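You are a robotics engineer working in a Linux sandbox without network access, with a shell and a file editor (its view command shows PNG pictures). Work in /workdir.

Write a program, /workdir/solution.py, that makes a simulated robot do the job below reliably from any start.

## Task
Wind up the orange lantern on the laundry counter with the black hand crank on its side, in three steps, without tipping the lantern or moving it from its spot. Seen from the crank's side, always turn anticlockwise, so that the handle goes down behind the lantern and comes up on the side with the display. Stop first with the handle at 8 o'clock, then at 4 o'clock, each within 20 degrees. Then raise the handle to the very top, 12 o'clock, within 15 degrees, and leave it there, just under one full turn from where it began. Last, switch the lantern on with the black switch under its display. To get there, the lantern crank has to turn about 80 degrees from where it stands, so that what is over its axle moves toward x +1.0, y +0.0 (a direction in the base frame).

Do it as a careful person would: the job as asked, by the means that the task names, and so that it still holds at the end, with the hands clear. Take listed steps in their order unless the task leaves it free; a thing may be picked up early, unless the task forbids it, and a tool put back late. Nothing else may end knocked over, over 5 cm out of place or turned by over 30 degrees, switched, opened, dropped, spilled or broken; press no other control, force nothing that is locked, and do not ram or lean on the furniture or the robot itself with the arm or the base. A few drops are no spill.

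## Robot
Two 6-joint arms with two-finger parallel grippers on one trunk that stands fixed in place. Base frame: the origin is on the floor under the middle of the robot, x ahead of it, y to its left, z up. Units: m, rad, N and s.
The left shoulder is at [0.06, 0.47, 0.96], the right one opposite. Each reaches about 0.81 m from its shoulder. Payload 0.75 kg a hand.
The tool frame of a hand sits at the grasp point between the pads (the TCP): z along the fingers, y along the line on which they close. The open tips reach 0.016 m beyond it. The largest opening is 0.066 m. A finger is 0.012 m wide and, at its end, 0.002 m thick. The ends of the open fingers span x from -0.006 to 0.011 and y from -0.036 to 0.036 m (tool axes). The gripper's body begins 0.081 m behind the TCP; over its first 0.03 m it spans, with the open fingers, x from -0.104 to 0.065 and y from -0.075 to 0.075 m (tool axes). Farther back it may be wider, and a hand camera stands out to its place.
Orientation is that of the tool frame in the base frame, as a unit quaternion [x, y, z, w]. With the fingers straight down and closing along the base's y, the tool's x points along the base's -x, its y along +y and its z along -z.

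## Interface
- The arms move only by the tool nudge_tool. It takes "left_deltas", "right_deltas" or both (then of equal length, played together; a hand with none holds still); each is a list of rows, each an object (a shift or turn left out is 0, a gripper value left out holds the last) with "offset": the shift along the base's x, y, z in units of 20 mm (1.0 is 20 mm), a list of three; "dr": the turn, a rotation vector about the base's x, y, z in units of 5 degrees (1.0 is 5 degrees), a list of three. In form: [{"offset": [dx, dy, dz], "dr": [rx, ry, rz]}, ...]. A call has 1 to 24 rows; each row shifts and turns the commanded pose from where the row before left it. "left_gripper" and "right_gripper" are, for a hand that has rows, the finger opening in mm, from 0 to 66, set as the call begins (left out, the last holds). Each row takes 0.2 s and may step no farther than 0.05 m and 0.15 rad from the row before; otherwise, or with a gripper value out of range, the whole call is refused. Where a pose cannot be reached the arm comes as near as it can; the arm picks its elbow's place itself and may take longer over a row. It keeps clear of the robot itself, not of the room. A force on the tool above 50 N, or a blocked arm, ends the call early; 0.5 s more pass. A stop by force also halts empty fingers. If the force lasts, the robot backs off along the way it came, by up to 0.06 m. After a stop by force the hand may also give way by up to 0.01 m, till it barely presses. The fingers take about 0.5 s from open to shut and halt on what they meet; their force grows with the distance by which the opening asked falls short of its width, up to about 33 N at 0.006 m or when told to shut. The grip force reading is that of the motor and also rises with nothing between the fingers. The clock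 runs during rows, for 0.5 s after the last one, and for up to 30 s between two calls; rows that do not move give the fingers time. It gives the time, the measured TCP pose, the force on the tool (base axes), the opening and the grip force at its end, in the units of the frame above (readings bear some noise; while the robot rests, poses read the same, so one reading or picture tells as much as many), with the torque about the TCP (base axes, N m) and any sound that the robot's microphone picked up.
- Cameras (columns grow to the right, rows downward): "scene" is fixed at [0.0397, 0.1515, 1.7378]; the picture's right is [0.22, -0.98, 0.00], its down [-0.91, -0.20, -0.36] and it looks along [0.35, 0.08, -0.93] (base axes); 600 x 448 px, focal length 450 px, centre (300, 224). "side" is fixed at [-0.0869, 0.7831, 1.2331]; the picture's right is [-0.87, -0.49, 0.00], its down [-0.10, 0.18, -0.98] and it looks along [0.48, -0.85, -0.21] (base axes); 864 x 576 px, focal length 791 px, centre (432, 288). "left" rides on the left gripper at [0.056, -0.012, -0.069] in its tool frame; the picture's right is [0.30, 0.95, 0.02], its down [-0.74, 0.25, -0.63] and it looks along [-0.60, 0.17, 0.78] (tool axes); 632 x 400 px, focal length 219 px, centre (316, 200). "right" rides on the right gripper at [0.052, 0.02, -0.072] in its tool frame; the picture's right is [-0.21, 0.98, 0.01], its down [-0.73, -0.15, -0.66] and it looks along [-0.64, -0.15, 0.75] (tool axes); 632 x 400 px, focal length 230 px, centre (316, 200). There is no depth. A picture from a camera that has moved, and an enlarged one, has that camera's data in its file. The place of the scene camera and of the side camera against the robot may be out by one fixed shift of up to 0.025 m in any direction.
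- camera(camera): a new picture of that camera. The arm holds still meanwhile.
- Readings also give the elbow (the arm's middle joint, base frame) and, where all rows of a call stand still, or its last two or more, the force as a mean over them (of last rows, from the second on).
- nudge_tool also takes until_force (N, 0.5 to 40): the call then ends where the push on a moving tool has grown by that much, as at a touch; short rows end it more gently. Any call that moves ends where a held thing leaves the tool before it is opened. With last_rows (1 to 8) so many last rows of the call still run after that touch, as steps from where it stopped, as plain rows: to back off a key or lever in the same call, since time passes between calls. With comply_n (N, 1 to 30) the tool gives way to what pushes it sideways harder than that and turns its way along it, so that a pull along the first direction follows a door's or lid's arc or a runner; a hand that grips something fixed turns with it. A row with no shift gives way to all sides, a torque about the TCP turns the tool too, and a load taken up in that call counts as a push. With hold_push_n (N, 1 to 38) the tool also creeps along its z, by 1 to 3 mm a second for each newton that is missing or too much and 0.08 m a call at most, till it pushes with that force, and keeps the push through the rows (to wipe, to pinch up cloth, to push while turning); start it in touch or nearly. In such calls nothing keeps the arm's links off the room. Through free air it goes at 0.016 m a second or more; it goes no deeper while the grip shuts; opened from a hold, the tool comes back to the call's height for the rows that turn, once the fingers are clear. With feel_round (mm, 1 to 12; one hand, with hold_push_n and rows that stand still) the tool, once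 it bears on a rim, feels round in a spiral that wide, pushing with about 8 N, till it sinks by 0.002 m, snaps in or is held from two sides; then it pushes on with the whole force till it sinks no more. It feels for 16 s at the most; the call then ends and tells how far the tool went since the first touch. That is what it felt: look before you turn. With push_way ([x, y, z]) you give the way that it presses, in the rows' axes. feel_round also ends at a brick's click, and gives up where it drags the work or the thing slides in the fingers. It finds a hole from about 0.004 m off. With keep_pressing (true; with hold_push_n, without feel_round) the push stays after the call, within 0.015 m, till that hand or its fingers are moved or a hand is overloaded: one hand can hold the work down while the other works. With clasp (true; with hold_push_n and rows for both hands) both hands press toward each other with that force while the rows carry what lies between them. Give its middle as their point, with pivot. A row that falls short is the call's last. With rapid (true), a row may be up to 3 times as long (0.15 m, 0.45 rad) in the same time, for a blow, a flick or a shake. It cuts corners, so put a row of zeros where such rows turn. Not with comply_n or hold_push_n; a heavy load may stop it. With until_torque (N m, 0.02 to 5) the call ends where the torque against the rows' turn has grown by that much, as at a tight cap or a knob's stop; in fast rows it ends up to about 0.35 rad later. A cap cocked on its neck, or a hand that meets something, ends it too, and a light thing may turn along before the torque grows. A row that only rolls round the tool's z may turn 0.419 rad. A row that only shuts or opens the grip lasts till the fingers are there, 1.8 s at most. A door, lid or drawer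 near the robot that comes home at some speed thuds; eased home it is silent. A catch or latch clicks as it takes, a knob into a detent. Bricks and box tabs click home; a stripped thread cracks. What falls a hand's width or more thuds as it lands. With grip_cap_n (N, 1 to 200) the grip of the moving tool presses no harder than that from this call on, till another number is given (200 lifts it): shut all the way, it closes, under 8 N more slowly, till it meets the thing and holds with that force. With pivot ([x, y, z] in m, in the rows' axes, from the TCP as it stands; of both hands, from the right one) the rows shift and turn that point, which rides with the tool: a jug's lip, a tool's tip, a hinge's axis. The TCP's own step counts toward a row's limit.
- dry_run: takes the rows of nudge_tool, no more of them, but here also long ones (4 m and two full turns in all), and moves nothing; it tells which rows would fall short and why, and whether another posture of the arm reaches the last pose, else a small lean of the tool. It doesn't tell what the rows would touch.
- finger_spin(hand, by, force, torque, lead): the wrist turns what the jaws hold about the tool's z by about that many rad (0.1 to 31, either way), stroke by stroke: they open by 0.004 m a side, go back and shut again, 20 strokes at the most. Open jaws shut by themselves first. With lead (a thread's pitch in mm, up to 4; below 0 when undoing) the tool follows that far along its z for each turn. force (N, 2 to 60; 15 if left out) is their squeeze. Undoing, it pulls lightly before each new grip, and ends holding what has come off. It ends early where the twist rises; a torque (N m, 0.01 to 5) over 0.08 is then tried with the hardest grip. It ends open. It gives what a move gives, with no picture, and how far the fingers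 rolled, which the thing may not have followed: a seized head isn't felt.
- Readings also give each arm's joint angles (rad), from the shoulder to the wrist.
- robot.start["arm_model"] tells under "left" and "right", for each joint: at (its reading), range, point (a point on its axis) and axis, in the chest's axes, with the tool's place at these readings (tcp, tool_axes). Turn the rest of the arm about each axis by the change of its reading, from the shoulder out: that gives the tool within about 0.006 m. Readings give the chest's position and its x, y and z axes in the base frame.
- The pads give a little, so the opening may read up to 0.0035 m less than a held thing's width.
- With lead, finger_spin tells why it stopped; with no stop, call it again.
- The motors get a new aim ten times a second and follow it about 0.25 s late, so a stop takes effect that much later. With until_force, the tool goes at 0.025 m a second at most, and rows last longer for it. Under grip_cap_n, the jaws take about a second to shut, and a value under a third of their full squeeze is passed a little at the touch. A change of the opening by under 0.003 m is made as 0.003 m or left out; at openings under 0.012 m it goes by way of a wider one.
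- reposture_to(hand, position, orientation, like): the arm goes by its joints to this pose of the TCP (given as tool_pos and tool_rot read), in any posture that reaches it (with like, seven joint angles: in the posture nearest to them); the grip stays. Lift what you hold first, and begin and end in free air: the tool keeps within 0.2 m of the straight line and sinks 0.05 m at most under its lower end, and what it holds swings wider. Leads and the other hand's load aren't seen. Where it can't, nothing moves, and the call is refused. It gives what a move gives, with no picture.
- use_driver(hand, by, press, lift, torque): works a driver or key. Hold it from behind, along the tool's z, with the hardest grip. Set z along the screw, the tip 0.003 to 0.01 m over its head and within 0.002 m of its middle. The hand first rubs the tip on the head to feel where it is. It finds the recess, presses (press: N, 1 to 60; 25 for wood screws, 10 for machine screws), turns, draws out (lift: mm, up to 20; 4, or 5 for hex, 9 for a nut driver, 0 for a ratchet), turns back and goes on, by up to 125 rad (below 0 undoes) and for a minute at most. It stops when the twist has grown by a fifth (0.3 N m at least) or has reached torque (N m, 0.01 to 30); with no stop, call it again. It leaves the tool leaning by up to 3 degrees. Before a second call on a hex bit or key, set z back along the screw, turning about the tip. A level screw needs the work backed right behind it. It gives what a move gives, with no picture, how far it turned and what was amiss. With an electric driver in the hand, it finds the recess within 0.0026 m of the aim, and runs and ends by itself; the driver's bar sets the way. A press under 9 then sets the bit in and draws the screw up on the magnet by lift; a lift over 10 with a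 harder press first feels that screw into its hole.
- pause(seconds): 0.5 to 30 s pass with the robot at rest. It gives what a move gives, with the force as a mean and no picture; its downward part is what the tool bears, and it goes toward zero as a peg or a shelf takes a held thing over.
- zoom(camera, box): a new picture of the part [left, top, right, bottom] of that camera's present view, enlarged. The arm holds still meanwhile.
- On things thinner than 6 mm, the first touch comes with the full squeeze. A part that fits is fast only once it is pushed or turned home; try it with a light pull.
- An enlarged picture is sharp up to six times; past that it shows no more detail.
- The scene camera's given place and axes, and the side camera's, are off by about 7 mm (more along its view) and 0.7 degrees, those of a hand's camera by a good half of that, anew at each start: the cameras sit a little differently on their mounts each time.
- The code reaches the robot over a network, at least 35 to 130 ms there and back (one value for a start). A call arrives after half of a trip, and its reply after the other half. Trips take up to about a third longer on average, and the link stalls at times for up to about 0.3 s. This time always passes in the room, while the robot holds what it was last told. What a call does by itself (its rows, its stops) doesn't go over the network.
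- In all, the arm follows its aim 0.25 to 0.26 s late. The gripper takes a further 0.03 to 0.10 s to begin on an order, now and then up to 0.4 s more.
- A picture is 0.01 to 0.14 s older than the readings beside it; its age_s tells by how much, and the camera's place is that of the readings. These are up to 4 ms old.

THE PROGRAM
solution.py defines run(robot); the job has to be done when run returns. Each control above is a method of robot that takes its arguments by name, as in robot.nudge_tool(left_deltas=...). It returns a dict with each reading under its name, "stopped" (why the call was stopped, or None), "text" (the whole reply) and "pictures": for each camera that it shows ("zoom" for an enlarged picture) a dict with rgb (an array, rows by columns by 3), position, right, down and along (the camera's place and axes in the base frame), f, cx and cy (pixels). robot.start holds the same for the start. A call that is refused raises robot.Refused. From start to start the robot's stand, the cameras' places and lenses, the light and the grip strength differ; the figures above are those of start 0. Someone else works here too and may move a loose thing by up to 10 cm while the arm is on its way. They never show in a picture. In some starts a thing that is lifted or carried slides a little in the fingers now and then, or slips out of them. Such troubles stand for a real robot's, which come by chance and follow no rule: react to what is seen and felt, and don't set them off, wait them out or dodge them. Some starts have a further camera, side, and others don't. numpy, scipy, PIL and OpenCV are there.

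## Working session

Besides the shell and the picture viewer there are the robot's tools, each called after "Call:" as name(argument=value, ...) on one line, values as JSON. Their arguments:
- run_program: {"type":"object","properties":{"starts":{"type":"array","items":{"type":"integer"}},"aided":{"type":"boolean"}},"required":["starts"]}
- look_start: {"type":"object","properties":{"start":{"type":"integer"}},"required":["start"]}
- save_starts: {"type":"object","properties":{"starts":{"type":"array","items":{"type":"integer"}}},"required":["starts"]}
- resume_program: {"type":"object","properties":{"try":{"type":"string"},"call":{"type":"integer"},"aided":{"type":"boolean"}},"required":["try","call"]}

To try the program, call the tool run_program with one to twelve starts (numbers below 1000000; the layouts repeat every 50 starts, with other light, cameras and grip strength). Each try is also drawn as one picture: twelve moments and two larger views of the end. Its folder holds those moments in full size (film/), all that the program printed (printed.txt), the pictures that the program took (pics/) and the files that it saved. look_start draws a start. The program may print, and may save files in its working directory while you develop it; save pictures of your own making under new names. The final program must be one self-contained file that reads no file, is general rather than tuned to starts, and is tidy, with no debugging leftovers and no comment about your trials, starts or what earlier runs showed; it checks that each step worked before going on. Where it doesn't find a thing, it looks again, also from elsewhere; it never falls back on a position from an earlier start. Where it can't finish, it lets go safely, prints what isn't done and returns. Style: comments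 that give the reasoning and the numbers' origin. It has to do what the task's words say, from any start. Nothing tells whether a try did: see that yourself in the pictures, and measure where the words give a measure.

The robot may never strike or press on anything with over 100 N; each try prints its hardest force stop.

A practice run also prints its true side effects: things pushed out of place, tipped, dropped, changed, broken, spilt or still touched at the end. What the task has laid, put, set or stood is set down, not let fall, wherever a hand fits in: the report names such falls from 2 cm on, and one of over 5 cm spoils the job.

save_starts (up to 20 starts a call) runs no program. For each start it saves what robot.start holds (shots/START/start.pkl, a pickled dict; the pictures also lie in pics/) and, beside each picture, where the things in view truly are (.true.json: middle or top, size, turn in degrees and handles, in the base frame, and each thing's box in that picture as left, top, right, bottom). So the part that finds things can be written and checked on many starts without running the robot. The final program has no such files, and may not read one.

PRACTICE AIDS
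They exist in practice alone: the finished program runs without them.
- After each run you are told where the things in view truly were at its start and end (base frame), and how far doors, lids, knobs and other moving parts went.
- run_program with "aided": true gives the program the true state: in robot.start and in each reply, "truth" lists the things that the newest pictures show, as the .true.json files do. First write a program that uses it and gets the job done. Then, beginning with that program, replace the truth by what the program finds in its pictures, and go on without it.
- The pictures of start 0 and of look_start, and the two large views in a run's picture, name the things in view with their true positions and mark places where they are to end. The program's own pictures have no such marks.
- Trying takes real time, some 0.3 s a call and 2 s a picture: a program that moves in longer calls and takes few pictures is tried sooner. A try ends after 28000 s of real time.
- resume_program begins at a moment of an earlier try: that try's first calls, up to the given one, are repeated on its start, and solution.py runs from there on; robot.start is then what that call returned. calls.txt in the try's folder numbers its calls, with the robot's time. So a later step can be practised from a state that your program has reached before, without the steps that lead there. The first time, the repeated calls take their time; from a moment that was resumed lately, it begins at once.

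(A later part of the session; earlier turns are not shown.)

```bash
cd /workdir && cat src/e_belief.py src/z_dev.py; cat mk.sh tt.sh mkfinal.py ed.py odisp.py
```

```text
# ---------------------------------------------------------------- knowing where things are

class Belief:
    """A Kalman filter over the lantern's place and the errors of the arms and the fixed cameras.
    The readings put a hand up to 25 mm wrong, by an amount that changes as the wrist turns;
    a few pictures of the lantern from different postures bring that down to a millimetre or two."""

    PLAY = variances([0.0015] * 3, [0.6 * DEG] * 3)  # backlash and bending, which change from move to move
    # The lantern's x, y, z, two tilts, yaw and crank before a close look. It stands flat, so it hardly tilts.
    UNSEEN = variances(0.04, 0.04, 0.02, 0.1 * DEG, 0.1 * DEG, 15 * DEG, 15 * DEG)

    def __init__(self, robot, arms):
        self.robot, self.arms, self.lantern = robot, arms, None
        # The sizes of these errors are those that the robot's description gives.
        arm = block_diag(variances(np.array([1.5, 1.5, 2, 2.5, 2.5, 2.5]) * DEG, [0.004] * 3, [DEG] * 3), self.PLAY)
        self.doubt = block_diag(self.UNSEEN, arm, arm)
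        self.slots = {"left": slice(7, 25), "right": slice(25, 43)}
        self.brackets, self.lens_shifts, self.finger_quality = {}, {}, {}
        for hand, arm in arms.items():
            picture = robot.start["pictures"][hand]
            self.brackets[hand] = arm.reading.inv() @ View(picture).pose
            self.lens_shifts[hand], self.finger_quality[hand] = np.zeros(3), 0.3
            self.place_lens(arm, picture)

    def place_lens(self, arm, picture):
        """A hand's camera sits some millimetres off its given place; its open fingers show how."""
        fingers = Fingers(arm.reading, arm.opening)
        fit = Fit(View(picture), fingers, variances([0.004] * 3), spreads=(14, 10, 8, 6, 4, 3, 2, 1.5))
        if fit.quality > self.finger_quality[arm.hand]:
            self.lens_shifts[arm.hand], self.finger_quality[arm.hand] = -arm.reading.R.T @ fit.step, fit.quality

    def loosen(self, shift=0.0, yaw=0.0, crank=0.0):
        """Allows for the lantern and its crank having moved by about that much."""
        self.doubt[:7, :7] += variances(shift, shift, 0, 0, 0, yaw, crank)

    def survey(self, camera):
        """Looks for the lantern anywhere in reach with a fixed camera."""
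        picture = self.robot.camera(camera=camera)["pictures"][camera]
        view = View(picture)
        # Where the search begins: at a worktop's usual height, the crank 80 degrees before 8 o'clock.
        old = self.lantern or Lantern(Pose([0, 0, 0.88]), STOPS[8] - 80 * DEG)
        guess = LanternCap(Pose([0.45, 0, old.pose.p[2]]), old.crank, old.rocker)
        anywhere = self.UNSEEN + variances(1, 1, 0, 0, 0, 10, 0)
        places = [np.r_[x, y, np.zeros(5)] for x in np.arange(-0.2, 0.31, 0.1) for y in np.arange(-0.4, 0.51, 0.1)]
        # The cap is found first; each likely place is then enlarged, and the whole lantern tried in every direction.
        for rough in match(view, guess, anywhere, places, reach=0.06, keep=6)[:3]:
            middle = rough.thing.pose(LANTERN_HEIGHT / 2 * UP)
            half = view.size / view.size[1] * min(0.17 * view.f / np.linalg.norm(middle - view.pose.p), view.size[1] / 2)
            centre = np.clip(view.project(middle), half, view.size - half)
            box = [int(edge) for edge in np.r_[centre - half, centre + half]]
            close = View(self.robot.zoom(camera=camera, box=box)["pictures"]["zoom"])
            turns = [np.r_[np.zeros(5), yaw, 0] for yaw in np.arange(-180, 180, 12) * DEG]
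            fit = match(close, Lantern(rough.thing.pose, old.crank, old.rocker), anywhere, turns, reach=0.03, keep=6)[0]
            # Chance edges bear out about a quarter of an outline, the real ones more than half.
            if fit.quality > 0.35 and len(fit.weight) > 150:
                self.lantern = fit.thing
                # A fixed camera's own place is out by up to 25 mm.
                self.doubt[:7], self.doubt[:, :7] = 0, 0
                self.doubt[:7, :7] = fit.covariance + variances([0.018] * 3, 0, 0, 3 * DEG, 5 * DEG)
                return fit
        return None

    def effect(self, arm):
        """How each error shows to a hand's camera: that of the arm as the opposite move of the lantern."""
        axle, tool = self.lantern.pose(AXLE_HEIGHT * UP), arm.pose()
        effect = np.eye(7, len(self.doubt))
        for column, change in enumerate(1e-5 * np.eye(18), self.slots[arm.hand].start):
            move = arm.pose(change) @ tool.inv()
            effect[:6, column] = -np.r_[move(axle) - axle, rotvec(move.R)] / 1e-5
        return effect

    def sight(self, arm, crank=False, least=0.4):
        """Finds the lantern with a hand's camera, near where it is believed to be; with crank, the crank
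        may be anywhere. None if the picture bears out less than the least share of its outline."""
        picture = self.robot.camera(camera=arm.hand)["pictures"][arm.hand]
        view, bracket = View(picture), self.brackets[arm.hand]
        arm.reading = view.pose @ bracket.inv()
        if arm.opening > 0.06:
            self.place_lens(arm, picture)
        view.pose = arm.pose() @ bracket.shifted(self.lens_shifts[arm.hand])
        effect = self.effect(arm)
        doubt = effect @ self.doubt @ effect.T

        # Sliding the outline covers shifts across the view; seeds cover distance, roll, yaw and the crank.
        toward = unit(self.lantern.pose(AXLE_HEIGHT * UP) - view.pose.p)
        ways = np.r_[toward, np.zeros(4)], np.r_[np.zeros(3), toward, 0], np.eye(7)[5], np.eye(7)[6]
        steps = [way * np.sqrt(way @ doubt @ way) for way in ways]
        turns = [0] + [k * step for step in steps[1:] for k in (-1.3, 1.3)]
        seeds = [k * steps[0] + turn for k in (-2, -1, 0, 1, 2) for turn in turns]
        reach = 0.015 + 2.5 * np.sqrt(np.diag(doubt)[:3].max())
        covers = [part for each in self.arms.values() for part in Fingers(each.pose(), each.opening).parts()]
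        fit = match(view, self.lantern, doubt, seeds, covers, reach)[0]
        if crank and fit.quality:
            fit = with_best_crank(view, self.lantern, doubt, covers, fit.step)
        # With six freedoms, a chi-square over 30 comes by chance once in 25000 times.
        surprise = fit.step[:6] @ np.linalg.solve(doubt[:6, :6], fit.step[:6])
        return fit if fit.quality >= least and len(fit.weight) >= 60 and surprise <= 30 else None

    def look(self, arm, crank=False, least=0.4):
        """A sight of the lantern that also corrects the belief."""
        # Half of the play is taken to be new since the last picture.
        play = slice(self.slots[arm.hand].stop - 6, self.slots[arm.hand].stop)
        arm.error[12:] *= 0.5
        self.doubt[play] *= 0.5
        self.doubt[:, play] *= 0.5
        self.doubt[play, play] += 0.75 * self.PLAY
        fit = self.sight(arm, crank, least)
        if fit:
            effect = self.effect(arm)
            doubt = effect @ self.doubt @ effect.T
            gain = self.doubt @ effect.T @ np.linalg.inv(doubt)
            change = gain @ fit.step
            self.doubt -= gain @ (doubt - fit.covariance) @ gain.T
            self.lantern = self.lantern.changed(change[:7])
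            for hand, each in self.arms.items():
                each.error += change[self.slots[hand]]
        return fit


# ---- development wrapper
import pickle,traceback,time
np.set_printoptions(precision=1,suppress=True,linewidth=200)
_run=run;LOG=[];TR={};LINES=[];STAT=dict(tilt=0,back=0,top=0,shift=0,yaw=0)
def say(*a): LINES.append(' '.join(map(str,a)))
def tr():
    L=TR.get('wind-up lantern')
    if not L: return ''
    L0=TR.setdefault('first',L);d=(np.subtract(L['centre'],L0['centre'])*1000).round().astype(int);c=TR.get('lantern crank',{}).get('now',0)
    STAT.update(tilt=max(STAT['tilt'],L['tilt']),top=max(STAT['top'],c),shift=max(STAT['shift'],int(np.hypot(*d[:2]))),yaw=max(STAT['yaw'],abs(L['yaw']-L0['yaw'])));STAT['back']=round(max(STAT['back'],STAT['top']-c),1)
    return '|| crank %s sw %s d%s yaw %+.0f tilt %s'%(c,TR.get('lantern switch',{}).get('now'),d[:2],L['yaw']-L0['yaw'],L['tilt'])
class Spy:
    def __init__(s,r):
        s._r=r;s.start=r.start;s.Refused=r.Refused
        for t in r.start.get('truth',[]): TR[t['name']]=t
    def __getattr__(s,n):
        f=getattr(s._r,n)
        def g(**k):
            o=f(**k)
            for t in o.get('truth',[]): TR[t['name']]=t
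            x={k:v for k,v in o.items() if k not in s.start and 'allow' not in k and 'mean' not in k and k not in('stops so far','taken') and 'times;' not in k and 'still pressing' not in k}
            if x or o['stopped']: say('NOTE',o['stopped'],x)
            STAT['t']=o.get('time_s',STAT.get('t'));return o
        return g
_send=Arm.send
def send(s,aims,**k):
    r=_send(s,aims,**k);o=s.reply;g=getattr(s,'goal',None);e=''
    if g is not None: e='err %s %s'%((s.pose().p-g.p)*1000,rotvec(s.pose().R@g.R.T)/DEG)
    say('%5.1f'%o['time_s'],s.hand[0],len(aims),{a:b for a,b in k.items() if a!='rapid'} or '',e,'F',np.round(o[s.hand+'_contact_force']).astype(int),'w',o[s.hand+'_opening'],tr())
    LOG.append(dict(hand=s.hand,kw=k,cmd=(s.aim.p,s.aim.R),way=s.way.copy(),lag=s.lag.copy(),o={k:v for k,v in o.items() if k!='pictures'}));return r
Arm.send=send
_follow=Arm.follow
def follow(s,path,*a,**k): s.goal=path[-1];return _follow(s,path,*a,**k)
Arm.follow=follow
_match=match
def match(view,guess,doubt,trials,covers=(),*a,**k):
    r=_match(view,guess,doubt,trials,covers,*a,**k);f=r[0];n=sum('pic' in e for e in LOG)
    LOG.append(dict(pic=view.picture,cam=(view.pose.p,view.pose.R),guess=(guess.pose.p,guess.pose.R,guess.crank,guess.rocker),doubt=doubt,trials=trials,covers=[(s is WEDGE,p.p,p.R) for s,p in covers],truth=dict(TR),px=f.outline.pixels,w=f.weight,step=f.step))
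    say('   pic',n,'q%.2f n%d'%(f.quality,len(f.weight)),f.step[:3]*1000,f.step[3:]/DEG,'crank %.1f'%(f.thing.crank/DEG),'sup %.2f %d'%f.support(LEVER,HANDLE),'chi %.0f'%(f.step[:6]@np.linalg.solve(doubt[:6,:6],f.step[:6])),tr());return r
_wbc=with_best_crank
def with_best_crank(*a):
    f=_wbc(*a);say('#   sweep q%.2f'%f.quality,'crank %.1f'%(f.thing.crank/DEG),'sup %.2f %d'%f.support(LEVER,HANDLE),tr());return f
def run(robot):
    try: _run(Spy(robot))
    except Exception: print(traceback.format_exc()[-700:])
    print(STAT,tr(),[l[:90] for l in LINES if l.startswith(('NOTE','# LOOK')) and 'click' not in l][:4],[l[2:32] for l in LINES if l.startswith('# pressed')]);open('trace.txt','w').write('\n'.join(LINES)+'\n');pickle.dump(LOG,open('log.pkl','wb'))
#!/bin/sh
cat src/[a-y]_*.py $1 src/z_dev.py > solution.py; python -c "import solution"
python lint.py
#!/bin/sh
./t.sh "$1" | sed -E 's/ w 0\.[0-9]+//; s/ q0\.[0-9]+ n[0-9]+//; s/ a 7[0-9.]+//; s/sweep q[0-9.]+ crank ([0-9.]+) c [0-9.]+ d\[[^]]*\] yaw [-+0-9]+/see \1/; s/ seat.*//' | cut -c1-200
import glob,re
s=''.join(open(f).read() for f in sorted(glob.glob('src/[a-y]_*.py')))
s=re.sub(r'(?m)^ *say\(.*\n','',s)
s=s.replace("                    best[1].ease = ease\n","")
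i=s.index("\n    def support(");j=s.index("\n\nclass Matcher")
s=s[:i]+s[j:]
open('solution.py','w').write(s)
def sub(f,a,b):
    f='src/'+f;s=open(f).read(); assert s.count(a)==1,(f,a,s.count(a)); open(f,'w').write(s.replace(a,b))
def between(f,a,b,new):
    f='src/'+f;s=open(f).read();i=s.index(a);j=s.index(b,i) if b else len(s);open(f,'w').write(s[:i]+new+s[j:])

from PIL import Image as _I
_N=[0];_T=[]
def _disp(s,label):
    row=[]
    for cam in ['scene']:
        if cam not in s.robot.start['pictures']: continue
        v=View(s.robot.start['pictures'][cam]);c=v.project(s.lantern.pose([-0.02,0,0.12]));h=v.size/12
        c=np.clip(c,h,v.size-h)
        z=s.robot.zoom(camera=cam,box=[int(x) for x in np.r_[c-h,c+h]])
        im=cv2.resize(np.asarray(z['pictures']['zoom']['rgb']).astype(np.uint8),(200,147),interpolation=cv2.INTER_AREA)
        cv2.putText(im,label+' %s'%z.get('time_s',''),(2,12),0,0.45,(255,0,0));row.append(im)
    _T.append(np.vstack(row));T=_T+[_T[0]*0]*(-len(_T)%7)
    _I.fromarray(np.vstack([np.hstack(T[i:i+7]) for i in range(0,len(T),7)])).save('disp.png')


_so=Job.switch_on
_c=Job.clicked
def _cl(s):
    r=_c(s)
    if r and not _N[0]:
        _N[0]=1;_disp(s,'on')
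    return r
Job.clicked=_cl
```

```bash
cd /workdir && cat src/b_shapes.py src/c_vision.py
```

```text
# ---------------------------------------------------------------- shapes

BLACK, ORANGE, PALE, ANY, HAND = range(5)


class Solid:
    """A convex part of one colour."""

    def __init__(self, colour, *points):
        hull = ConvexHull(np.vstack(points))
        self.colour, self.points = colour, hull.points[hull.vertices]
        planes = np.unique(hull.equations.round(6), axis=0)
        self.normals, self.offsets = planes[:, :3], planes[:, 3]

    def distance(self, points):
        """A lower bound on each point's distance from the part, below 0 inside it."""
        return (points @ self.normals.T + self.offsets).max(-1)

    def entry(self, origin, rays):
        """How far along each ray the part begins, inf where the ray misses it."""
        slope = rays @ self.normals.T + 1e-12
        t = -(self.normals @ origin + self.offsets) / slope
        near, far = np.where(slope < 0, t, 0).max(1), np.where(slope > 0, t, np.inf).min(1)
        return np.where(near < far, near, np.inf)


def block(xs, ys, zs):
    return np.array([[x, y, z] for x in xs for y in ys for z in zs])


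def rings(radius, heights, count=32):
    t = np.arange(count) * 2 * np.pi / count
    return np.vstack([np.c_[radius * np.cos(t), radius * np.sin(t), np.full(count, z)] for z in heights])


def roller(radius, ys):
    return rings(radius, ys, 16)[:, [0, 2, 1]]


def rounded_square(half, corner, heights):
    centres = block((corner - half, half - corner), (corner - half, half - corner), (0,))
    return np.vstack([rings(corner, heights, 16) + centre for centre in centres])


# The lantern's own axes: origin under the middle of its foot, x to its back, y out along the
# crank's axle, z up. The sizes are measured on the lantern. The crank's angle counts from
# 12 o'clock, anticlockwise as seen from the crank's side, which is a positive turn about y.
AXLE_HEIGHT, CRANK_RADIUS, HANDLE_RADIUS, LANTERN_HEIGHT = 0.080, 0.045, 0.009, 0.222
ROCKER_PIVOT, ROCKER_THROW = np.array([-0.048, 0, 0.045]), 10 * DEG
FOOT = Solid(BLACK, rings(0.0547, (0,)), rings(0.056, (0.0013, 0.0114)), rings(0.0525, (0.0149,)))
BODY = Solid(ORANGE, rounded_square(0.045, 0.0225, (0.0149, 0.1275)), rounded_square(0.042, 0.0195, (0.1306,)))
GLOBE = Solid(PALE, rings(0.040, (0.1306, 0.200)))
CAP = Solid(ORANGE, rings(0.050, (0.200, 0.208)), rings(0.0205, (LANTERN_HEIGHT,)))
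DISPLAY = Solid(PALE, block((-0.0455, -0.045), (-0.025, 0.025), (0.079, 0.101)))
LEVER = Solid(BLACK, block((-0.0074, 0.0074), (0.0475, 0.055), (-0.0074, 0.054)))
HANDLE = Solid(BLACK, np.vstack([roller(HANDLE_RADIUS, (0.055, 0.086)), roller(0.0077, (0.087,))]) + CRANK_RADIUS * UP)
CRANK = LEVER, HANDLE
ROCKER = Solid(BLACK, block((-0.0045, 0.0045), (-0.0087, 0.0087), (-0.0133, 0.0133)))

# One finger in the tool's axes, with y counted outward from its pad, measured on the gripper.
WEDGE = Solid(BLACK, block((-0.0025, 0.0083), (0, 0.0008), (0.0155,)),
              block((-0.026, 0.022), (0.0063, 0.031), (-0.0535,)))
KNUCKLE = Solid(HAND, roller(0.0135, (0.004, 0.031)) + [0.018, 0, -0.045],
                block((-0.026, 0.023), (0.005, 0.032), (-0.068, -0.054)))


class Lantern:
    """Where the lantern stands, and the angles of its crank and its rocker switch."""

    def __init__(self, pose, crank, rocker=-ROCKER_THROW):
        self.pose, self.crank, self.rocker = pose, crank, rocker

    def changed(self, step):
        """Shifted by step[:3], turned at axle height by step[3:6], its crank by step[6]."""
        R = rot(step[3:6]) @ self.pose.R
        p = self.pose(AXLE_HEIGHT * UP) + step[:3] - AXLE_HEIGHT * R[:, 2]
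        return type(self)(Pose(p, R), self.crank + step[6], self.rocker)

    def parts(self):
        crank = self.pose @ Pose(AXLE_HEIGHT * UP, rot(self.crank * EY))
        rocker = self.pose @ Pose(ROCKER_PIVOT, rot(self.rocker * EY))
        housing = [(solid, self.pose) for solid in (FOOT, BODY, GLOBE, CAP, DISPLAY)]
        return housing + [(LEVER, crank), (HANDLE, crank), (ROCKER, rocker)]


class LanternCap(Lantern):
    """The lantern's cap alone, which looks the same whichever way the lantern faces."""

    def parts(self):
        return [(CAP, self.pose)]


class Fingers:
    """A hand's two fingers, at a tool pose and an opening."""

    def __init__(self, pose, opening):
        self.pose, self.opening = pose, opening

    def changed(self, step):
        return Fingers(self.pose.shifted(step), self.opening)

    def parts(self):
        sides = [self.pose @ Pose(side * self.opening / 2 * EY, np.diag([1, side, 1])) for side in (-1, 1)]
        return [(solid, side) for side in sides for solid in (WEDGE, KNUCKLE)]


# ---------------------------------------------------------------- seeing

def ramp(x, zero, one):
    return np.clip((x - zero) / (one - zero), 0, 1)


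class View:
    """A picture with its camera, prepared for asking where the edges of a thing may lie."""

    def __init__(self, picture, scale=1.0):
        axes = np.column_stack([picture[key] for key in ("right", "down", "along")])
        self.picture, self.pose = picture, Pose(picture["position"], Rotation.from_matrix(axes).as_matrix())
        self.f = picture["f"] * scale
        self.centre = np.array([picture["cx"], picture["cy"]]) * scale - 0.5
        rgb = cv2.resize(np.asarray(picture["rgb"], np.float32), None, fx=scale, fy=scale, interpolation=cv2.INTER_AREA)
        # Exposure differs between cameras, so brightness counts against the picture's light parts.
        rgb = cv2.GaussianBlur(rgb, (0, 0), 0.8) / np.float32(max(np.percentile(rgb.max(2), 90), 1))
        self.rgb, self.size = rgb, np.array(rgb.shape[1::-1])
        red, green, blue = np.moveaxis(rgb + 0.02, 2, 0)
        value, warmth = rgb.max(2), 1 - blue / red
        # Glare turns the orange into a pale yellow, so the brighter it is the less tint it needs.
        orange = ramp(warmth + 0.25 * ramp(value, 0.6, 1), 0.3, 0.5)
        orange *= ramp(green / red, 1.05, 0.95) * ramp(value, 0.08, 0.2)
        black = ramp(value, 0.65, 0.35) * (1 - ramp(warmth, 0.45, 0.7) * ramp(value, 0.15, 0.35))
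        pale = ramp(abs(warmth), 0.6, 0.4) * ramp(value, 0.15, 0.35)
        self.colours = np.dstack([black, orange, pale, np.ones_like(value)])
        # Orange on wood differs more in tint than in brightness, so tint counts threefold.
        light, total = rgb.mean(2), red + green + blue + 0.15
        level = cv2.dilate(light, np.ones((7, 7))) + 0.08
        layers = np.dstack([light, 3 * (red - green) / total, 3 * (green - blue) / total])
        gx, gy = (cv2.Sobel(layers, -1, *order, scale=1 / 8) for order in ((1, 0), (0, 1)))
        gx[..., 0] /= level
        gy[..., 0] /= level
        self.tensor = np.dstack([(gx * gx).sum(2), (gx * gy).sum(2), (gy * gy).sum(2)])

    def project(self, points):
        local = self.pose.inv()(points)
        return self.centre + self.f * local[..., :2] / np.maximum(local[..., 2:], 1e-3)

    def rays(self, pixels):
        flat = (pixels - self.centre) / self.f
        return np.c_[flat, np.ones(len(flat))] @ self.pose.R.T

    def evidence(self, pixels, normals, inside, outside):
        """For a grid of pixels: how like an edge with that normal and those two colours it looks
        there (0 to 1), and the bare contrast across it."""
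        def sample(image, at):
            return cv2.remap(image, at.astype(np.float32), None, cv2.INTER_LINEAR, borderMode=cv2.BORDER_CONSTANT)

        def colour(step, kind):
            colours = sample(self.colours, pixels + step * normals)
            return np.take_along_axis(colours, np.reshape(kind, (-1, 1, 1)), 2)[..., 0]

        xx, xy, yy = np.moveaxis(sample(self.tensor, pixels), 2, 0)
        nx, ny = normals[..., 0], normals[..., 1]
        across = np.maximum(xx * nx * nx + 2 * xy * nx * ny + yy * ny * ny, 1e-12)
        edge = across / (across + 0.03 ** 2) * np.exp(-np.maximum(xx + yy - across, 0) / across / 0.2)
        return edge * colour(-2, inside) * colour(2, outside), np.sqrt(across)


def counter_corner(view, spot):
    """The pose of the counter's front left corner, near a spot on it. Its two edges are the
    lines, square to each other, across which the wood's warm tint drops the most."""
    xs, ys = np.arange(-0.24, 0.36, 0.002), np.arange(0.24, -0.36, -0.002)
    grid = np.dstack([*np.meshgrid(xs, ys), np.zeros((len(ys), len(xs)))])
    red, blue = view.rgb[..., 0], view.rgb[..., 2]
    warmth, found = (red - blue) / (red + 0.4), []
    for heading in np.arange(-12, 12.1, 0.5) * DEG:
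        room = Pose(spot, rot(heading * UP))
        pixels = view.project(room(grid)).astype(np.float32)
        plan = cv2.remap(warmth, pixels, None, cv2.INTER_LINEAR, borderMode=cv2.BORDER_REPLICATE)
        front, left = (np.gradient(strip[80:, :90].mean(0)) for strip in (plan, plan.T))
        found.append((front.max() + left.max(), room @ Pose([xs[front.argmax()], ys[left.argmax()], 0])))
    return max(found, key=lambda entry: entry[0])[1]


def first_hit(view, parts, pixels):
    """The index of the part that is seen at each pixel, len(parts) where there is none."""
    rays = view.rays(pixels)
    depths = [solid.entry(pose.inv()(view.pose.p), rays @ pose.R) for solid, pose in parts]
    return np.argmin(depths + [np.full(len(rays), 1e9)], axis=0)


class Outline:
    """Points along the colour borders that a thing should show in a view."""

    def __init__(self, view, thing, covers=(), spacing=3.0):
        parts = thing.parts()
        owner, points, normals = [np.zeros(0, int)], [np.zeros((0, 3))], [np.zeros((0, 2))]
        for index, (solid, pose) in enumerate(parts):
            corners = pose(solid.points)
            corners = corners[view.pose.inv()(corners)[:, 2] > 0.01]
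            if solid.colour == HAND or len(corners) < 3:
                continue
            flat = view.project(corners)
            hull = cv2.convexHull(flat.astype(np.float32), returnPoints=False)[:, 0]
            after = np.roll(hull, -1)
            sides = flat[after] - flat[hull]
            lengths = np.linalg.norm(sides, axis=1)
            along = np.arange(0, lengths.sum() - 1e-6, spacing)
            marks = np.interp(along, np.r_[0, lengths.cumsum()], np.arange(len(hull) + 1))
            side, share = marks.astype(int), marks[:, None] % 1
            owner.append(np.full(len(side), index))
            points.append(corners[hull[side]] * (1 - share) + corners[after[side]] * share)
            normals.append(sides[side, ::-1] * [1, -1] / lengths[side, None])
        owner, points, normals = map(np.concatenate, (owner, points, normals))
        pixels = view.project(points)
        keep = np.all((pixels > 3) & (pixels < view.size - 4), axis=1)
        owner, points, normals, pixels = owner[keep], points[keep], normals[keep], pixels[keep]
        seen = parts + list(covers)
        colours = np.array([solid.colour for solid, _ in parts] + [HAND] * len(covers) + [ANY])
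        outside = colours[first_hit(view, seen, pixels + 2.5 * normals)]
        keep = (first_hit(view, seen, pixels - 0.7 * normals) == owner) & (outside != colours[owner]) & (outside != HAND)
        self.owner, self.normals, self.pixels = owner[keep], normals[keep], pixels[keep]
        self.inside, self.outside = colours[self.owner], outside[keep]
        self.view, self.parts, self.points = view, parts, points[keep]

    def on(self, *solids):
        return np.array([solid in solids for solid, _ in self.parts])[self.owner]

    def slopes(self, thing, count):
        """How far each point moves along its normal, in pixels, with each of the thing's freedoms."""
        columns = []
        for step in 1e-5 * np.eye(count):
            moves = [new @ old.inv() for (_, new), (_, old) in zip(thing.changed(step).parts(), self.parts)]
            moved = np.array([move(self.points) for move in moves])[self.owner, np.arange(len(self.owner))]
            columns.append(((self.view.project(moved) - self.pixels) * self.normals).sum(1) / 1e-5)
        return np.column_stack(columns)

    def nearest_edges(self, spread):
        """For each point: the offset of the likeliest edge along its normal, and its weight."""
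        offsets = np.arange(-np.ceil(2.5 * spread) - 1, np.ceil(2.5 * spread) + 2)
        grid = self.pixels[:, None] + offsets[:, None] * self.normals[:, None]
        likeness, contrast = self.view.evidence(grid, self.normals[:, None], self.inside, self.outside)
        before, here, after = contrast[:, :-2], contrast[:, 1:-1], contrast[:, 2:]
        place = offsets[1:-1] + 0.5 * (after - before) / np.maximum(2 * here - before - after, 1e-6)
        weight = likeness[:, 1:-1] * (here >= before) * (here > after) * np.exp(-0.5 * (place / spread) ** 2)
        best = np.arange(len(weight)), weight.argmax(1)
        return place[best], weight[best]


class Fit:
    """A thing drawn onto the edges in a view by robust Gauss-Newton steps, from guess.changed(step).
    doubt is the covariance of the guess; spreads are the shrinking search widths, in pixels."""

    def __init__(self, view, guess, doubt, covers=(), step=None, spreads=(5, 4, 3, 3, 2, 2, 1.5, 1.2, 1.2)):
        step = np.zeros(len(doubt)) if step is None else step
        prior = np.linalg.inv(doubt)
        self.thing, self.step, self.score, self.quality = guess, step, -np.inf, 0.0
        for spread in spreads:
            self.outline = Outline(view, guess.changed(step), covers)
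            self.weight = np.zeros(len(self.outline.owner))
            if len(self.weight) < 20:
                return
            miss, self.weight = self.outline.nearest_edges(spread)
            slopes = self.outline.slopes(guess.changed(step), len(doubt))
            # Neighbouring points err alike, so each counts as if it were twice as unsure.
            pull = slopes.T * self.weight / (2 * spread) ** 2
            covariance = np.linalg.inv(pull @ slopes + prior)
            step = step + covariance @ (pull @ miss - prior @ step)
        self.thing, self.step, self.covariance = guess.changed(step), step, covariance
        self.quality = self.weight.mean()
        # A point that meets no edge costs a little, or the longest outline would always win.
        self.score = (self.weight - 0.15).sum() - step @ prior @ step

    def support(self, *solids):
        """The share of these parts' borders that the picture bears out, and their length in points."""
        weight = self.weight[self.outline.on(*solids)]
        return weight.sum() / max(len(weight), 1), len(weight)


class Matcher:
    """Slides whole outlines across a view, to find where a fit should begin."""

    def __init__(self, view, reach):
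        self.view, self.reach, self.maps = view, int(reach), {}
        self.grid = np.dstack(np.meshgrid(*map(np.arange, view.size))).astype(np.float32)

    def layer(self, inside, outside, sector):
        key = inside, outside, sector
        if key not in self.maps:
            normal = np.float32([np.cos(sector * np.pi / 8), np.sin(sector * np.pi / 8)])
            likeness = self.view.evidence(self.grid, normal, inside, outside)[0]
            self.maps[key] = np.pad(cv2.blur(cv2.dilate(likeness, np.ones((3, 3))), (3, 3)), self.reach)
        return self.maps[key]

    def best(self, outline):
        """The best score, and the shift in pixels that gives it."""
        width = 2 * self.reach + 1
        total = np.zeros((width, width), np.float32)
        sectors = np.round(np.arctan2(outline.normals[:, 1], outline.normals[:, 0]) * 8 / np.pi).astype(int) % 16
        for (u, v), *key in zip(outline.pixels.round().astype(int), outline.inside, outline.outside, sectors):
            total += self.layer(*key)[v:v + width, u:u + width]
        v, u = np.unravel_index(total.argmax(), total.shape)
        return total[v, u] - 0.15 * len(sectors), np.array([u, v]) - self.reach


def match(view, guess, doubt, seeds, covers=(), reach=0.04, keep=4):
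    """Fits of the lantern near a guess, the best first. Each seed is a step from the guess; its
    outline is slid up to reach (m) across a small copy of the view, and the best few are fitted in full."""
    depth = max(view.pose.inv()(guess.pose(AXLE_HEIGHT * UP))[2], 0.1)
    small = View(view.picture, min(1.0, depth / view.f / 0.002))  # 2 mm a pixel: the handle is 9 wide
    small.pose = view.pose
    matcher, found = Matcher(small, reach * small.f / depth), []
    for seed in seeds:
        score, shift = matcher.best(Outline(small, guess.changed(seed), covers, spacing=2))
        found.append((score, seed + np.r_[view.pose.R[:, :2] @ shift * depth / small.f, np.zeros(4)]))
    found.sort(key=lambda entry: -entry[0])
    fits = [Fit(view, guess, doubt, covers, step) for _, step in found[:keep]]
    return sorted(fits + [Fit(view, guess, doubt, covers)], key=lambda fit: -fit.score)


def with_best_crank(view, guess, doubt, covers, step):
    """A fit of the lantern whose housing is found at step, with the crank tried all round."""
    def score(seed):
        outline = Outline(view, guess.changed(seed), covers)
        return (outline.nearest_edges(4)[1] - 0.2)[outline.on(*CRANK)].sum()

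    seeds = sorted((np.r_[step[:6], turn] for turn in np.arange(-180, 180, 4) * DEG), key=score)[-2:]
    return max((Fit(view, guess, doubt, covers, seed) for seed in seeds + [step]), key=lambda fit: fit.score)
```

```bash
cd /workdir && cat t.sh; ./tt.sh 058_start3 | head -90
```

```text
#!/bin/sh
# compact stroke trace
python - "$@" 2>/dev/null <<'P'
import sys,re,glob
L=open(glob.glob(f'runs/{sys.argv[1]}/trace.txt')[0]).read().split('\n')
def tidy(s): return re.sub(' +',' ',s.replace('sw -10.0 ','').replace('|| crank','c').replace(' tilt 0',''))
for i,l in enumerate(L):
    if l.startswith('# g '): print(' g',l[4:],re.search(r'q\S+ n\d+',L[i-1]).group(0),end='')
    elif l.startswith(('# slid','# seat')): print(' ',tidy(l[2:].split('||')[0]),end='')
    elif l.startswith('#   sweep'): print(' ',tidy(re.sub(r'sup \S+ \d+','',l[4:])),end='')
    elif l.startswith(('STROKE','NOTE','#')): print('\n'+tidy(l[:200]),end='')
    elif 'aimed' in l:
        p=L[i-1];print('\n'+tidy(re.sub(r' est \S+','',l).replace('aimed ','').replace('turned','t').replace('rolled','ro')+' '+p[p.find(' w 0'):]),end='')
print()
P
  see 40.1
# held 18.0 0.008 [ 8.2 11.6 35.3] gap 0.08048942463739178 
STROKE 46/26:80 e-0 False
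 8.0 t 5.1 ro 8.7 P [7. 0. 0.] felt [ 9.9 -1. -1.1] r 46.0 c 42.4 d[ 2 -1] yaw +1 g 1.3
 23.8 t 17.9 ro 28.1 P [8.2 0.5 0.5] felt [10.3 -3.4 2. ] r 48.3 c 52.0 d[ 4 -3] yaw +0 g 4.4  see 52.1  slid [ 5.2 -2.7] -0.8 
STROKE 46/18:68 e0 True
 7.5 t 5.7 ro 8.1 P [8.2 0. 0. ] felt [ 9.8 -0.9 -2. ] r 44.3 c 57.8 d[ 4 -2] yaw +0 g 0.1
 21.3 t 20.1 ro 23.9 P [8.9 0.4 1. ] felt [ 9.2 -2.9 0.5] r 44.4 c 72.0 d[ 4 -2] yaw +0 g 0.1
 36.0 t 36.2 ro 40.6 P [9.4 1.9 0.8] felt [11.9 -0.8 -0.3] r 44.4 c 87.9 d[ 4 -2] yaw +0 g 0.1
 52.0 t 51.4 ro 57.4 P [9.3 2.3 0.9] felt [12.2 -0.8 1.5] r 44.3 c 102.9 d[ 4 -2] yaw +0 g 0.1
 67.9 t 68.1 ro 74.5 P [9.6 2.7 0.2] felt [14.1 -0.8 2.4] r 44.2 c 119.4 d[ 4 -2] yaw +0 g 0.2  see 120.0  slid [ 5.8 -3. ] -0.4 
# stop 119.95766883820404 c 120.0 d[ 4 -2] yaw +0
# held 18.0 -0.012 [-3.5 -5.1 27.8] gap 0.07774786926653389 
STROKE 42/30:60 e0 True
 7.5 t 2.8 ro 8.8 P [8.2 0. 0. ] felt [ 9.2 -0.6 0.5] r 46.3 c 121.1 d[ 4 -1] yaw +1 g 1.0
 10.0 t 10.9 ro 17.8 P [10.1 0.3 -0.2] felt [ 9. -1. -1.] r 46.7 c 128.7 d[ 4 -1] yaw +1 g 1.2
 27.3 t 25.7 ro 36.2 P [9.7 0.8 0.2] felt [10.4 -1.1 1.8] r 47.2 c 141.8 d[ 4 -1] yaw +1 g 1.3
 42.8 t 41.1 ro 55.0 P [10.4 1.3 -0.6] felt [11.3 -0.1 1.5] r 48.1 c 155.9 d[ 4 -1] yaw +1 g 1.3  see 157.6  slid [ 5.3 -3.2] -0.0 
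STROKE 42/34:82 e0 True
 7.5 t 6.6 ro 9.0 P [9. 0. 0.] felt [ 9.5 -2.2 2.7] r 45.0 c 161.2 d[3 0] yaw +2 g 1.4
 25.5 t 25.3 ro 30.0 P [ 9.4 1.1 -1.3] felt [ 9.2 -0.4 -1. ] r 46.0 c 180.1 d[3 0] yaw +2 g 1.2
 44.3 t 43.9 ro 50.7 P [ 9.5 1.3 -0.8] felt [7.9 1.4 0.6] r 47.1 c 198.7 d[3 0] yaw +2 g 1.4
 63.1 t 62.4 ro 71.5 P [ 9.7 0.6 -1.1] felt [ 8.7 -2.6 1. ] r 48.0 c 217.8 d[3 0] yaw +2 g 1.4  see 218.3  slid [ 5.1 -1.7] 2.0 
STROKE 46/38:22 e10 True
 7.2 t 6.0 ro 7.8 P [8.5 0. 0. ] felt [8. 0.4 0.2] r 44.6 c 224.0 d[3 1] yaw +3 g 1.1
 21.7 t 22.7 ro 25.3 P [ 9. -0.2 -0.1] felt [ 8.2 -3.5 -1.1] r 45.1 c 240.5 d[3 1] yaw +3 g 0.9  see 241.1
# LOOK AGAIN  see 240.7  slid [27.2 15.8] 17.2 
# TROUBLE the holding hand is off the cap  see 239.6
# held 23.0 0.008 [ 4.4 2.4 32. ] gap 0.06316907255852569 
# stop 239.07305199146538 c 240.6 d[ -23 -136] yaw +5
# turned 8.786625022092242 c 240.6 d[ -24 -136] yaw -3
STROKE 42/-38:59 e1 False
# TROUBLE the left arm was held up on its way
NOTE stopped in row 6 (left hand): the force on the tool passed its limit at 50 N (the readings are from after the stop); the commanded pose is now the measured one {'stopped in row 6 (left hand)': 't
# held 22.0 0.008 [-2.1 -1.4 29.3] gap 0.0680139661546483 
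STROKE 42/2:119 e3 False
 7.9 t 8.4 ro 8.5 P [8.5 0. 0. ] felt [ 9.6 -2.7 -1.8] r 44.0 c 246.4 d[ -1 -96] yaw +28 g 0.4
 26.8 t 27.4 ro 27.2 P [8.4 1.4 0.9] felt [ 9.3 -1.4 -6. ] r 44.1 c 264.7 d[ -1 -96] yaw +28 g 0.6
 45.6 t 45.7 ro 45.6 P [8.1 2.1 3.9] felt [10.4 -0. -5.5] r 44.3 c 282.8 d[ -1 -96] yaw +28 g 0.6
 63.9 t 63.6 ro 63.7 P [8.1 2.1 6. ] felt [10.5 -0.3 -1.2] r 44.3 c 300.2 d[ -1 -96] yaw +28 g 0.6
 81.9 t 81.6 ro 81.8 P [8.2 2.2 6. ] felt [10.1 1.5 -1.2] r 44.2 c 317.8 d[ -1 -96] yaw +28 g 0.5
 100.1 t 100.3 ro 100.3 P [8.4 1.5 6. ] felt [10.9 0. -3.6] r 44.6 c 336.2 d[ -1 -96] yaw +28 g 0.4
 118.6 t 118.0 ro 118.7 P [8.3 1.5 6. ] felt [ 9.7 -0. 0.8] r 44.9 c 354.2 d[ -1 -96] yaw +28 g 0.4  see 355.3  slid [27.2 17.5] 9.2 
# stop 355.3396035273428 c 354.9 d[ -1 -96] yaw +28
# press left [-20. 15. -15.]
NOTE None {'heard': 'click'}
# pressed 9 [-54.6 0.1 55.1] c 354.9 sw 10.0 d[ -1 -95] yaw +28
# turned 1.532066918378707 c 354.9 sw 10.0 d[ -2 -94] yaw +20  sweep q0.66 crank 355.0 c 354.9 sw 10.0 d[ -1 -94] yaw +20
```

```bash
cd /workdir && ./tt.sh 058_start63 | head -110
```

```text
  see 41.0
# held 24.0 0.008 [ 5.8 3.8 34.9] gap 0.06146217069487641 
# turned 5.344573114376965 c 40.0 d[-2 -1] yaw +5
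# turned 12.342255137930714 c 40.0 d[-3 -1] yaw +12
# turned 19.90886481795788 c 40.0 d[-3 -2] yaw +20
STROKE 58/102:19 e12 False
 6.5 t 5.8 ro 6.9 P [7. 0. 0.] felt [ 8.8 -1.2 -1. ] r 45.3 c 45.6 d[-3 -2] yaw +20 g 0.4
 19.5 t 18.4 ro 21.5 P [7.3 0.6 0.5] felt [10.5 2.2 -2.1] r 45.1 c 57.8 d[-3 -2] yaw +20 g 0.5  see 57.4  slid [-1. -2.5] 19.6 
STROKE 54/98:16 e9 True
 7.8 t 6.7 ro 8.1 P [7.4 0. 0. ] felt [ 9.6 2.2 -2.1] r 45.1 c 64.5 d[-3 -2] yaw +19 g 0.6
 15.6 t 13.2 ro 17.3 P [ 7.8 -1.1 1. ] felt [11.6 2.6 -1.6] r 45.3 c 70.5 d[-3 -2] yaw +19 g 0.6
 15.6 t 14.6 ro 19.8 P [ 8.8 -2.4 1.8] felt [11.5 -1.6 1.3] r 45.1 c 71.9 d[-3 -2] yaw +20 g 0.3  see 72.5  slid [ 0.2 -2.9] 20.1 
STROKE 62/94:16 e2 True
 7.9 t 0.9 ro 8.1 P [8.1 0. 0. ] felt [10.1 0.4 -1.9] r 45.8 c 70.3 d[-3 -2] yaw +20 g 0.2
 8.4 t 4.3 ro 16.1 P [10.9 -0.2 1. ] felt [13. -0.8 1. ] r 45.3 c 74.0 d[-3 -2] yaw +20 g 0.3  see 74.7  slid [ 0.6 -2.8] 20.8 
STROKE 58/94:15 e1 True
 7.6 t 5.8 ro 8.3 P [12.5 0. 0. ] felt [14.6 -0.3 2.2] r 45.0 c 79.9 d[-3 -2] yaw +20 g 0.2
 15.1 t 12.9 ro 18.5 P [13.2 0.2 -1.1] felt [14.3 0.9 -1.9] r 44.7 c 87.1 d[-3 -2] yaw +20 g 0.3
 15.1 t 15.8 ro 21.5 P [14.1 -0.3 -0.1] felt [16.4 -0.9 1.4] r 44.7 c 90.1 d[-3 -2] yaw +20 g 0.2  see 91.0  slid [ 0.7 -2.9] 20.9 
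STROKE 54/66:15 e2 False
 7.3 t 7.0 ro 8.0 P [10.4 0. 0. ] felt [12.6 -4. 1.1] r 46.1 c 96.8 d[-3 -2] yaw +20 g 0.1
 14.5 t 15.8 ro 16.8 P [10.5 2. -0.5] felt [14.9 -2.9 -0.1] r 46.1 c 105.3 d[-3 -2] yaw +20 g 0.3  see 106.3  slid [ 0.4 -3. ] 20.7 
STROKE 50/66:14 e4 True
 6.8 t 3.5 ro 7.7 P [8.5 0. 0. ] felt [11.5 -3.5 2.4] r 45.3 c 108.4 d[-3 -2] yaw +21 g 0.7
 8.5 t 8.4 ro 13.6 P [ 9.8 1.7 -1.2] felt [14.6 -5.7 -0.5] r 45.9 c 113.1 d[-3 -2] yaw +21 g 0.6
 13.5 t 13.2 ro 19.5 P [ 9.8 4.6 -0.9] felt [17.3 -0.6 1.5] r 46.1 c 117.7 d[-3 -2] yaw +21 g 0.6  see 119.1  slid [-0.2 -2.8] 20.7 
# stop 119.0684989623615 c 117.9 d[-3 -2] yaw +21
STROKE 50/66:15 e6 True
 7.6 t 4.8 ro 8.3 P [8.5 0. 0. ] felt [10.2 -2.6 2.2] r 45.0 c 122.2 d[-3 -2] yaw +21 g 0.4
 15.1 t 14.9 ro 20.3 P [ 9.6 1.3 -1.1] felt [12.3 -2.2 1. ] r 45.2 c 131.6 d[-3 -2] yaw +21 g 0.4  see 132.9  slid [-0.5 -2.8] 21.3 
# held 24.0 -0.012 [-3.7 -2.7 29.4] gap 0.05912647269193591 
STROKE 50/62:15 e6 True
 7.7 t 5.6 ro 8.7 P [8.3 0. 0. ] felt [10.6 -1.9 2. ] r 44.2 c 136.3 d[-3 -2] yaw +22 g 0.6
 15.3 t 14.6 ro 20.2 P [ 9.2 1. -1. ] felt [12. -1.2 1.4] r 44.7 c 145.1 d[-3 -2] yaw +22 g 0.6  see 146.1  slid [-0.7 -3.1] 22.0 
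STROKE 54/62:23 e4 True
 7.8 t 6.7 ro 8.9 P [8.2 0. 0. ] felt [ 8.5 -2.1 0.7] r 42.8 c 151.4 d[-3 -1] yaw +22 g 0.3
 23.5 t 21.7 ro 27.2 P [ 8.7 1. -0.4] felt [11.7 -0.7 1.9] r 43.3 c 165.0 d[-3 -1] yaw +23 g 0.5  see 166.2  slid [-1.5 -2.8] 22.7 
STROKE 46/58:25 e3 True
 6.1 t 5.1 ro 6.9 P [8.2 0. 0. ] felt [10. -1.1 1.4] r 43.0 c 170.0 d[-3 -1] yaw +22 g 0.3
 24.6 t 22.3 ro 28.7 P [ 8.6 0.5 -0.7] felt [10.3 3.8 2.4] r 42.5 c 185.8 d[-3 -1] yaw +23 g 0.4
 24.6 t 24.2 ro 31.9 P [ 9.6 -1.4 -1.9] felt [11.1 4.3 -2.3] r 42.2 c 188.2 d[-3 -1] yaw +23 g 0.3  see 186.5  slid [-1.2 -2.8] 23.9 
STROKE 50/50:27 e3 True
 6.7 t 7.0 ro 7.8 P [8.4 0. 0. ] felt [7.8 0.3 0.2] r 44.8 c 195.3 d[-3 -1] yaw +23 g 0.6
 26.7 t 23.6 ro 29.0 P [ 8.2 -0.2 -0.1] felt [11.1 -0.6 1.9] r 45.2 c 211.9 d[-3 -1] yaw +23 g 0.7
 26.7 t 27.1 ro 33.2 P [ 9.5 0.1 -1. ] felt [11.1 1.4 -0.7] r 45.4 c 215.3 d[-3 -1] yaw +23 g 0.6  see 215.1  slid [-1.2 -2.5] 23.8 
# held 24.0 0.008 [ 4.6 5.5 34.4] gap 0.06144297555318352 
STROKE 58/50:25 e11 True
 6.2 t 6.2 ro 7.4 P [8.2 0. 0. ] felt [ 6.8 -3.3 -1.4] r 44.7 c 221.3 d[-3 -1] yaw +23 g 0.3
 25.0 t 20.9 ro 27.7 P [8.2 1.7 0.7] felt [11.2 -1.7 1. ] r 45.1 c 236.5 d[-3 -1] yaw +23 g 0.4
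 25.0 t 26.0 ro 33.0 P [9.8 2.5 0.2] felt [ 9.9 -1.5 -0.8] r 45.0 c 241.5 d[-3 -1] yaw +23 g 0.4  see 241.6  slid [-1.1 -2.3] 24.0 
# stop 241.57383922018101 c 241.5 d[-3 -1] yaw +23
STROKE 54/54:29 e11 True
 7.2 t 6.7 ro 7.7 P [8.2 0. 0. ] felt [10.1 -2.4 -0.6] r 45.8 c 248.0 d[-3 -1] yaw +23 g 0.4
 17.8 t 15.6 ro 19.8 P [8.4 1.2 0.3] felt [ 9.9 -2.8 -0.5] r 45.7 c 257.3 d[-3 -1] yaw +23 g 0.2
 28.9 t 26.7 ro 34.4 P [9.3 2.6 0.6] felt [11.6 -1.1 -2.6] r 45.3 c 268.6 d[-3 -1] yaw +23 g 0.3
 28.9 t 28.8 ro 36.8 P [10.1 3.1 1.9] felt [13.9 -0.5 1.1] r 46.0 c 271.1 d[-3 -1] yaw +23 g 0.4  see 271.6  slid [-1.3 -2.3] 24.1 
STROKE 50/50:28 e8 True
 7.1 t 5.6 ro 7.6 P [8.6 0. 0. ] felt [11.9 -3.6 -0.1] r 45.6 c 276.6 d[-3 -1] yaw +23 g 0.2
 17.1 t 16.6 ro 19.8 P [9.2 1.8 0.1] felt [14.2 -3.5 -1.4] r 45.2 c 287.8 d[-3 -1] yaw +23 g 0.2
 28.5 t 28.2 ro 32.2 P [9.3 3.6 0.8] felt [13. 1. -0.2] r 45.4 c 299.8 d[-3 -1] yaw +23 g 0.2  see 300.6  slid [-1.6 -2.3] 24.1 
STROKE 50/54:28 e8 True
 7.0 t 2.2 ro 7.4 P [8.2 0. 0. ] felt [15.2 -5.1 -2.8] r 44.6 c 302.1 d[-3 -1] yaw +23 g 0.6
 8.7 t 7.8 ro 14.0 P [10.2 2.6 1.4] felt [15.5 1.1 0.4] r 44.7 c 307.5 d[-3 -1] yaw +23 g 0.4
 18.0 t 16.3 ro 24.0 P [10.5 2. 1.2] felt [15.8 1.1 0.4] r 44.6 c 316.2 d[-3 -1] yaw +23 g 0.5
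 28.2 t 27.8 ro 36.1 P [11.2 1.5 1. ] felt [10.2 1.6 -0.2] r 44.3 c 327.4 d[-3 -1] yaw +23 g 0.8  see 327.9  slid [-1.7 -1.9] 24.6 
STROKE 50/58:29 e5 True
# LOOK AGAIN
 7.3 t 6.4 ro 7.5 P [9.2 0. 0. ] felt [ 8.1 0.8 -0. ] r 42.3 c 327.6 d[0 0] yaw +26 g 3.7  see 328.0  slid [-0. 0.5] 27.2 
# TROUBLE the lantern slides away under the hand
```

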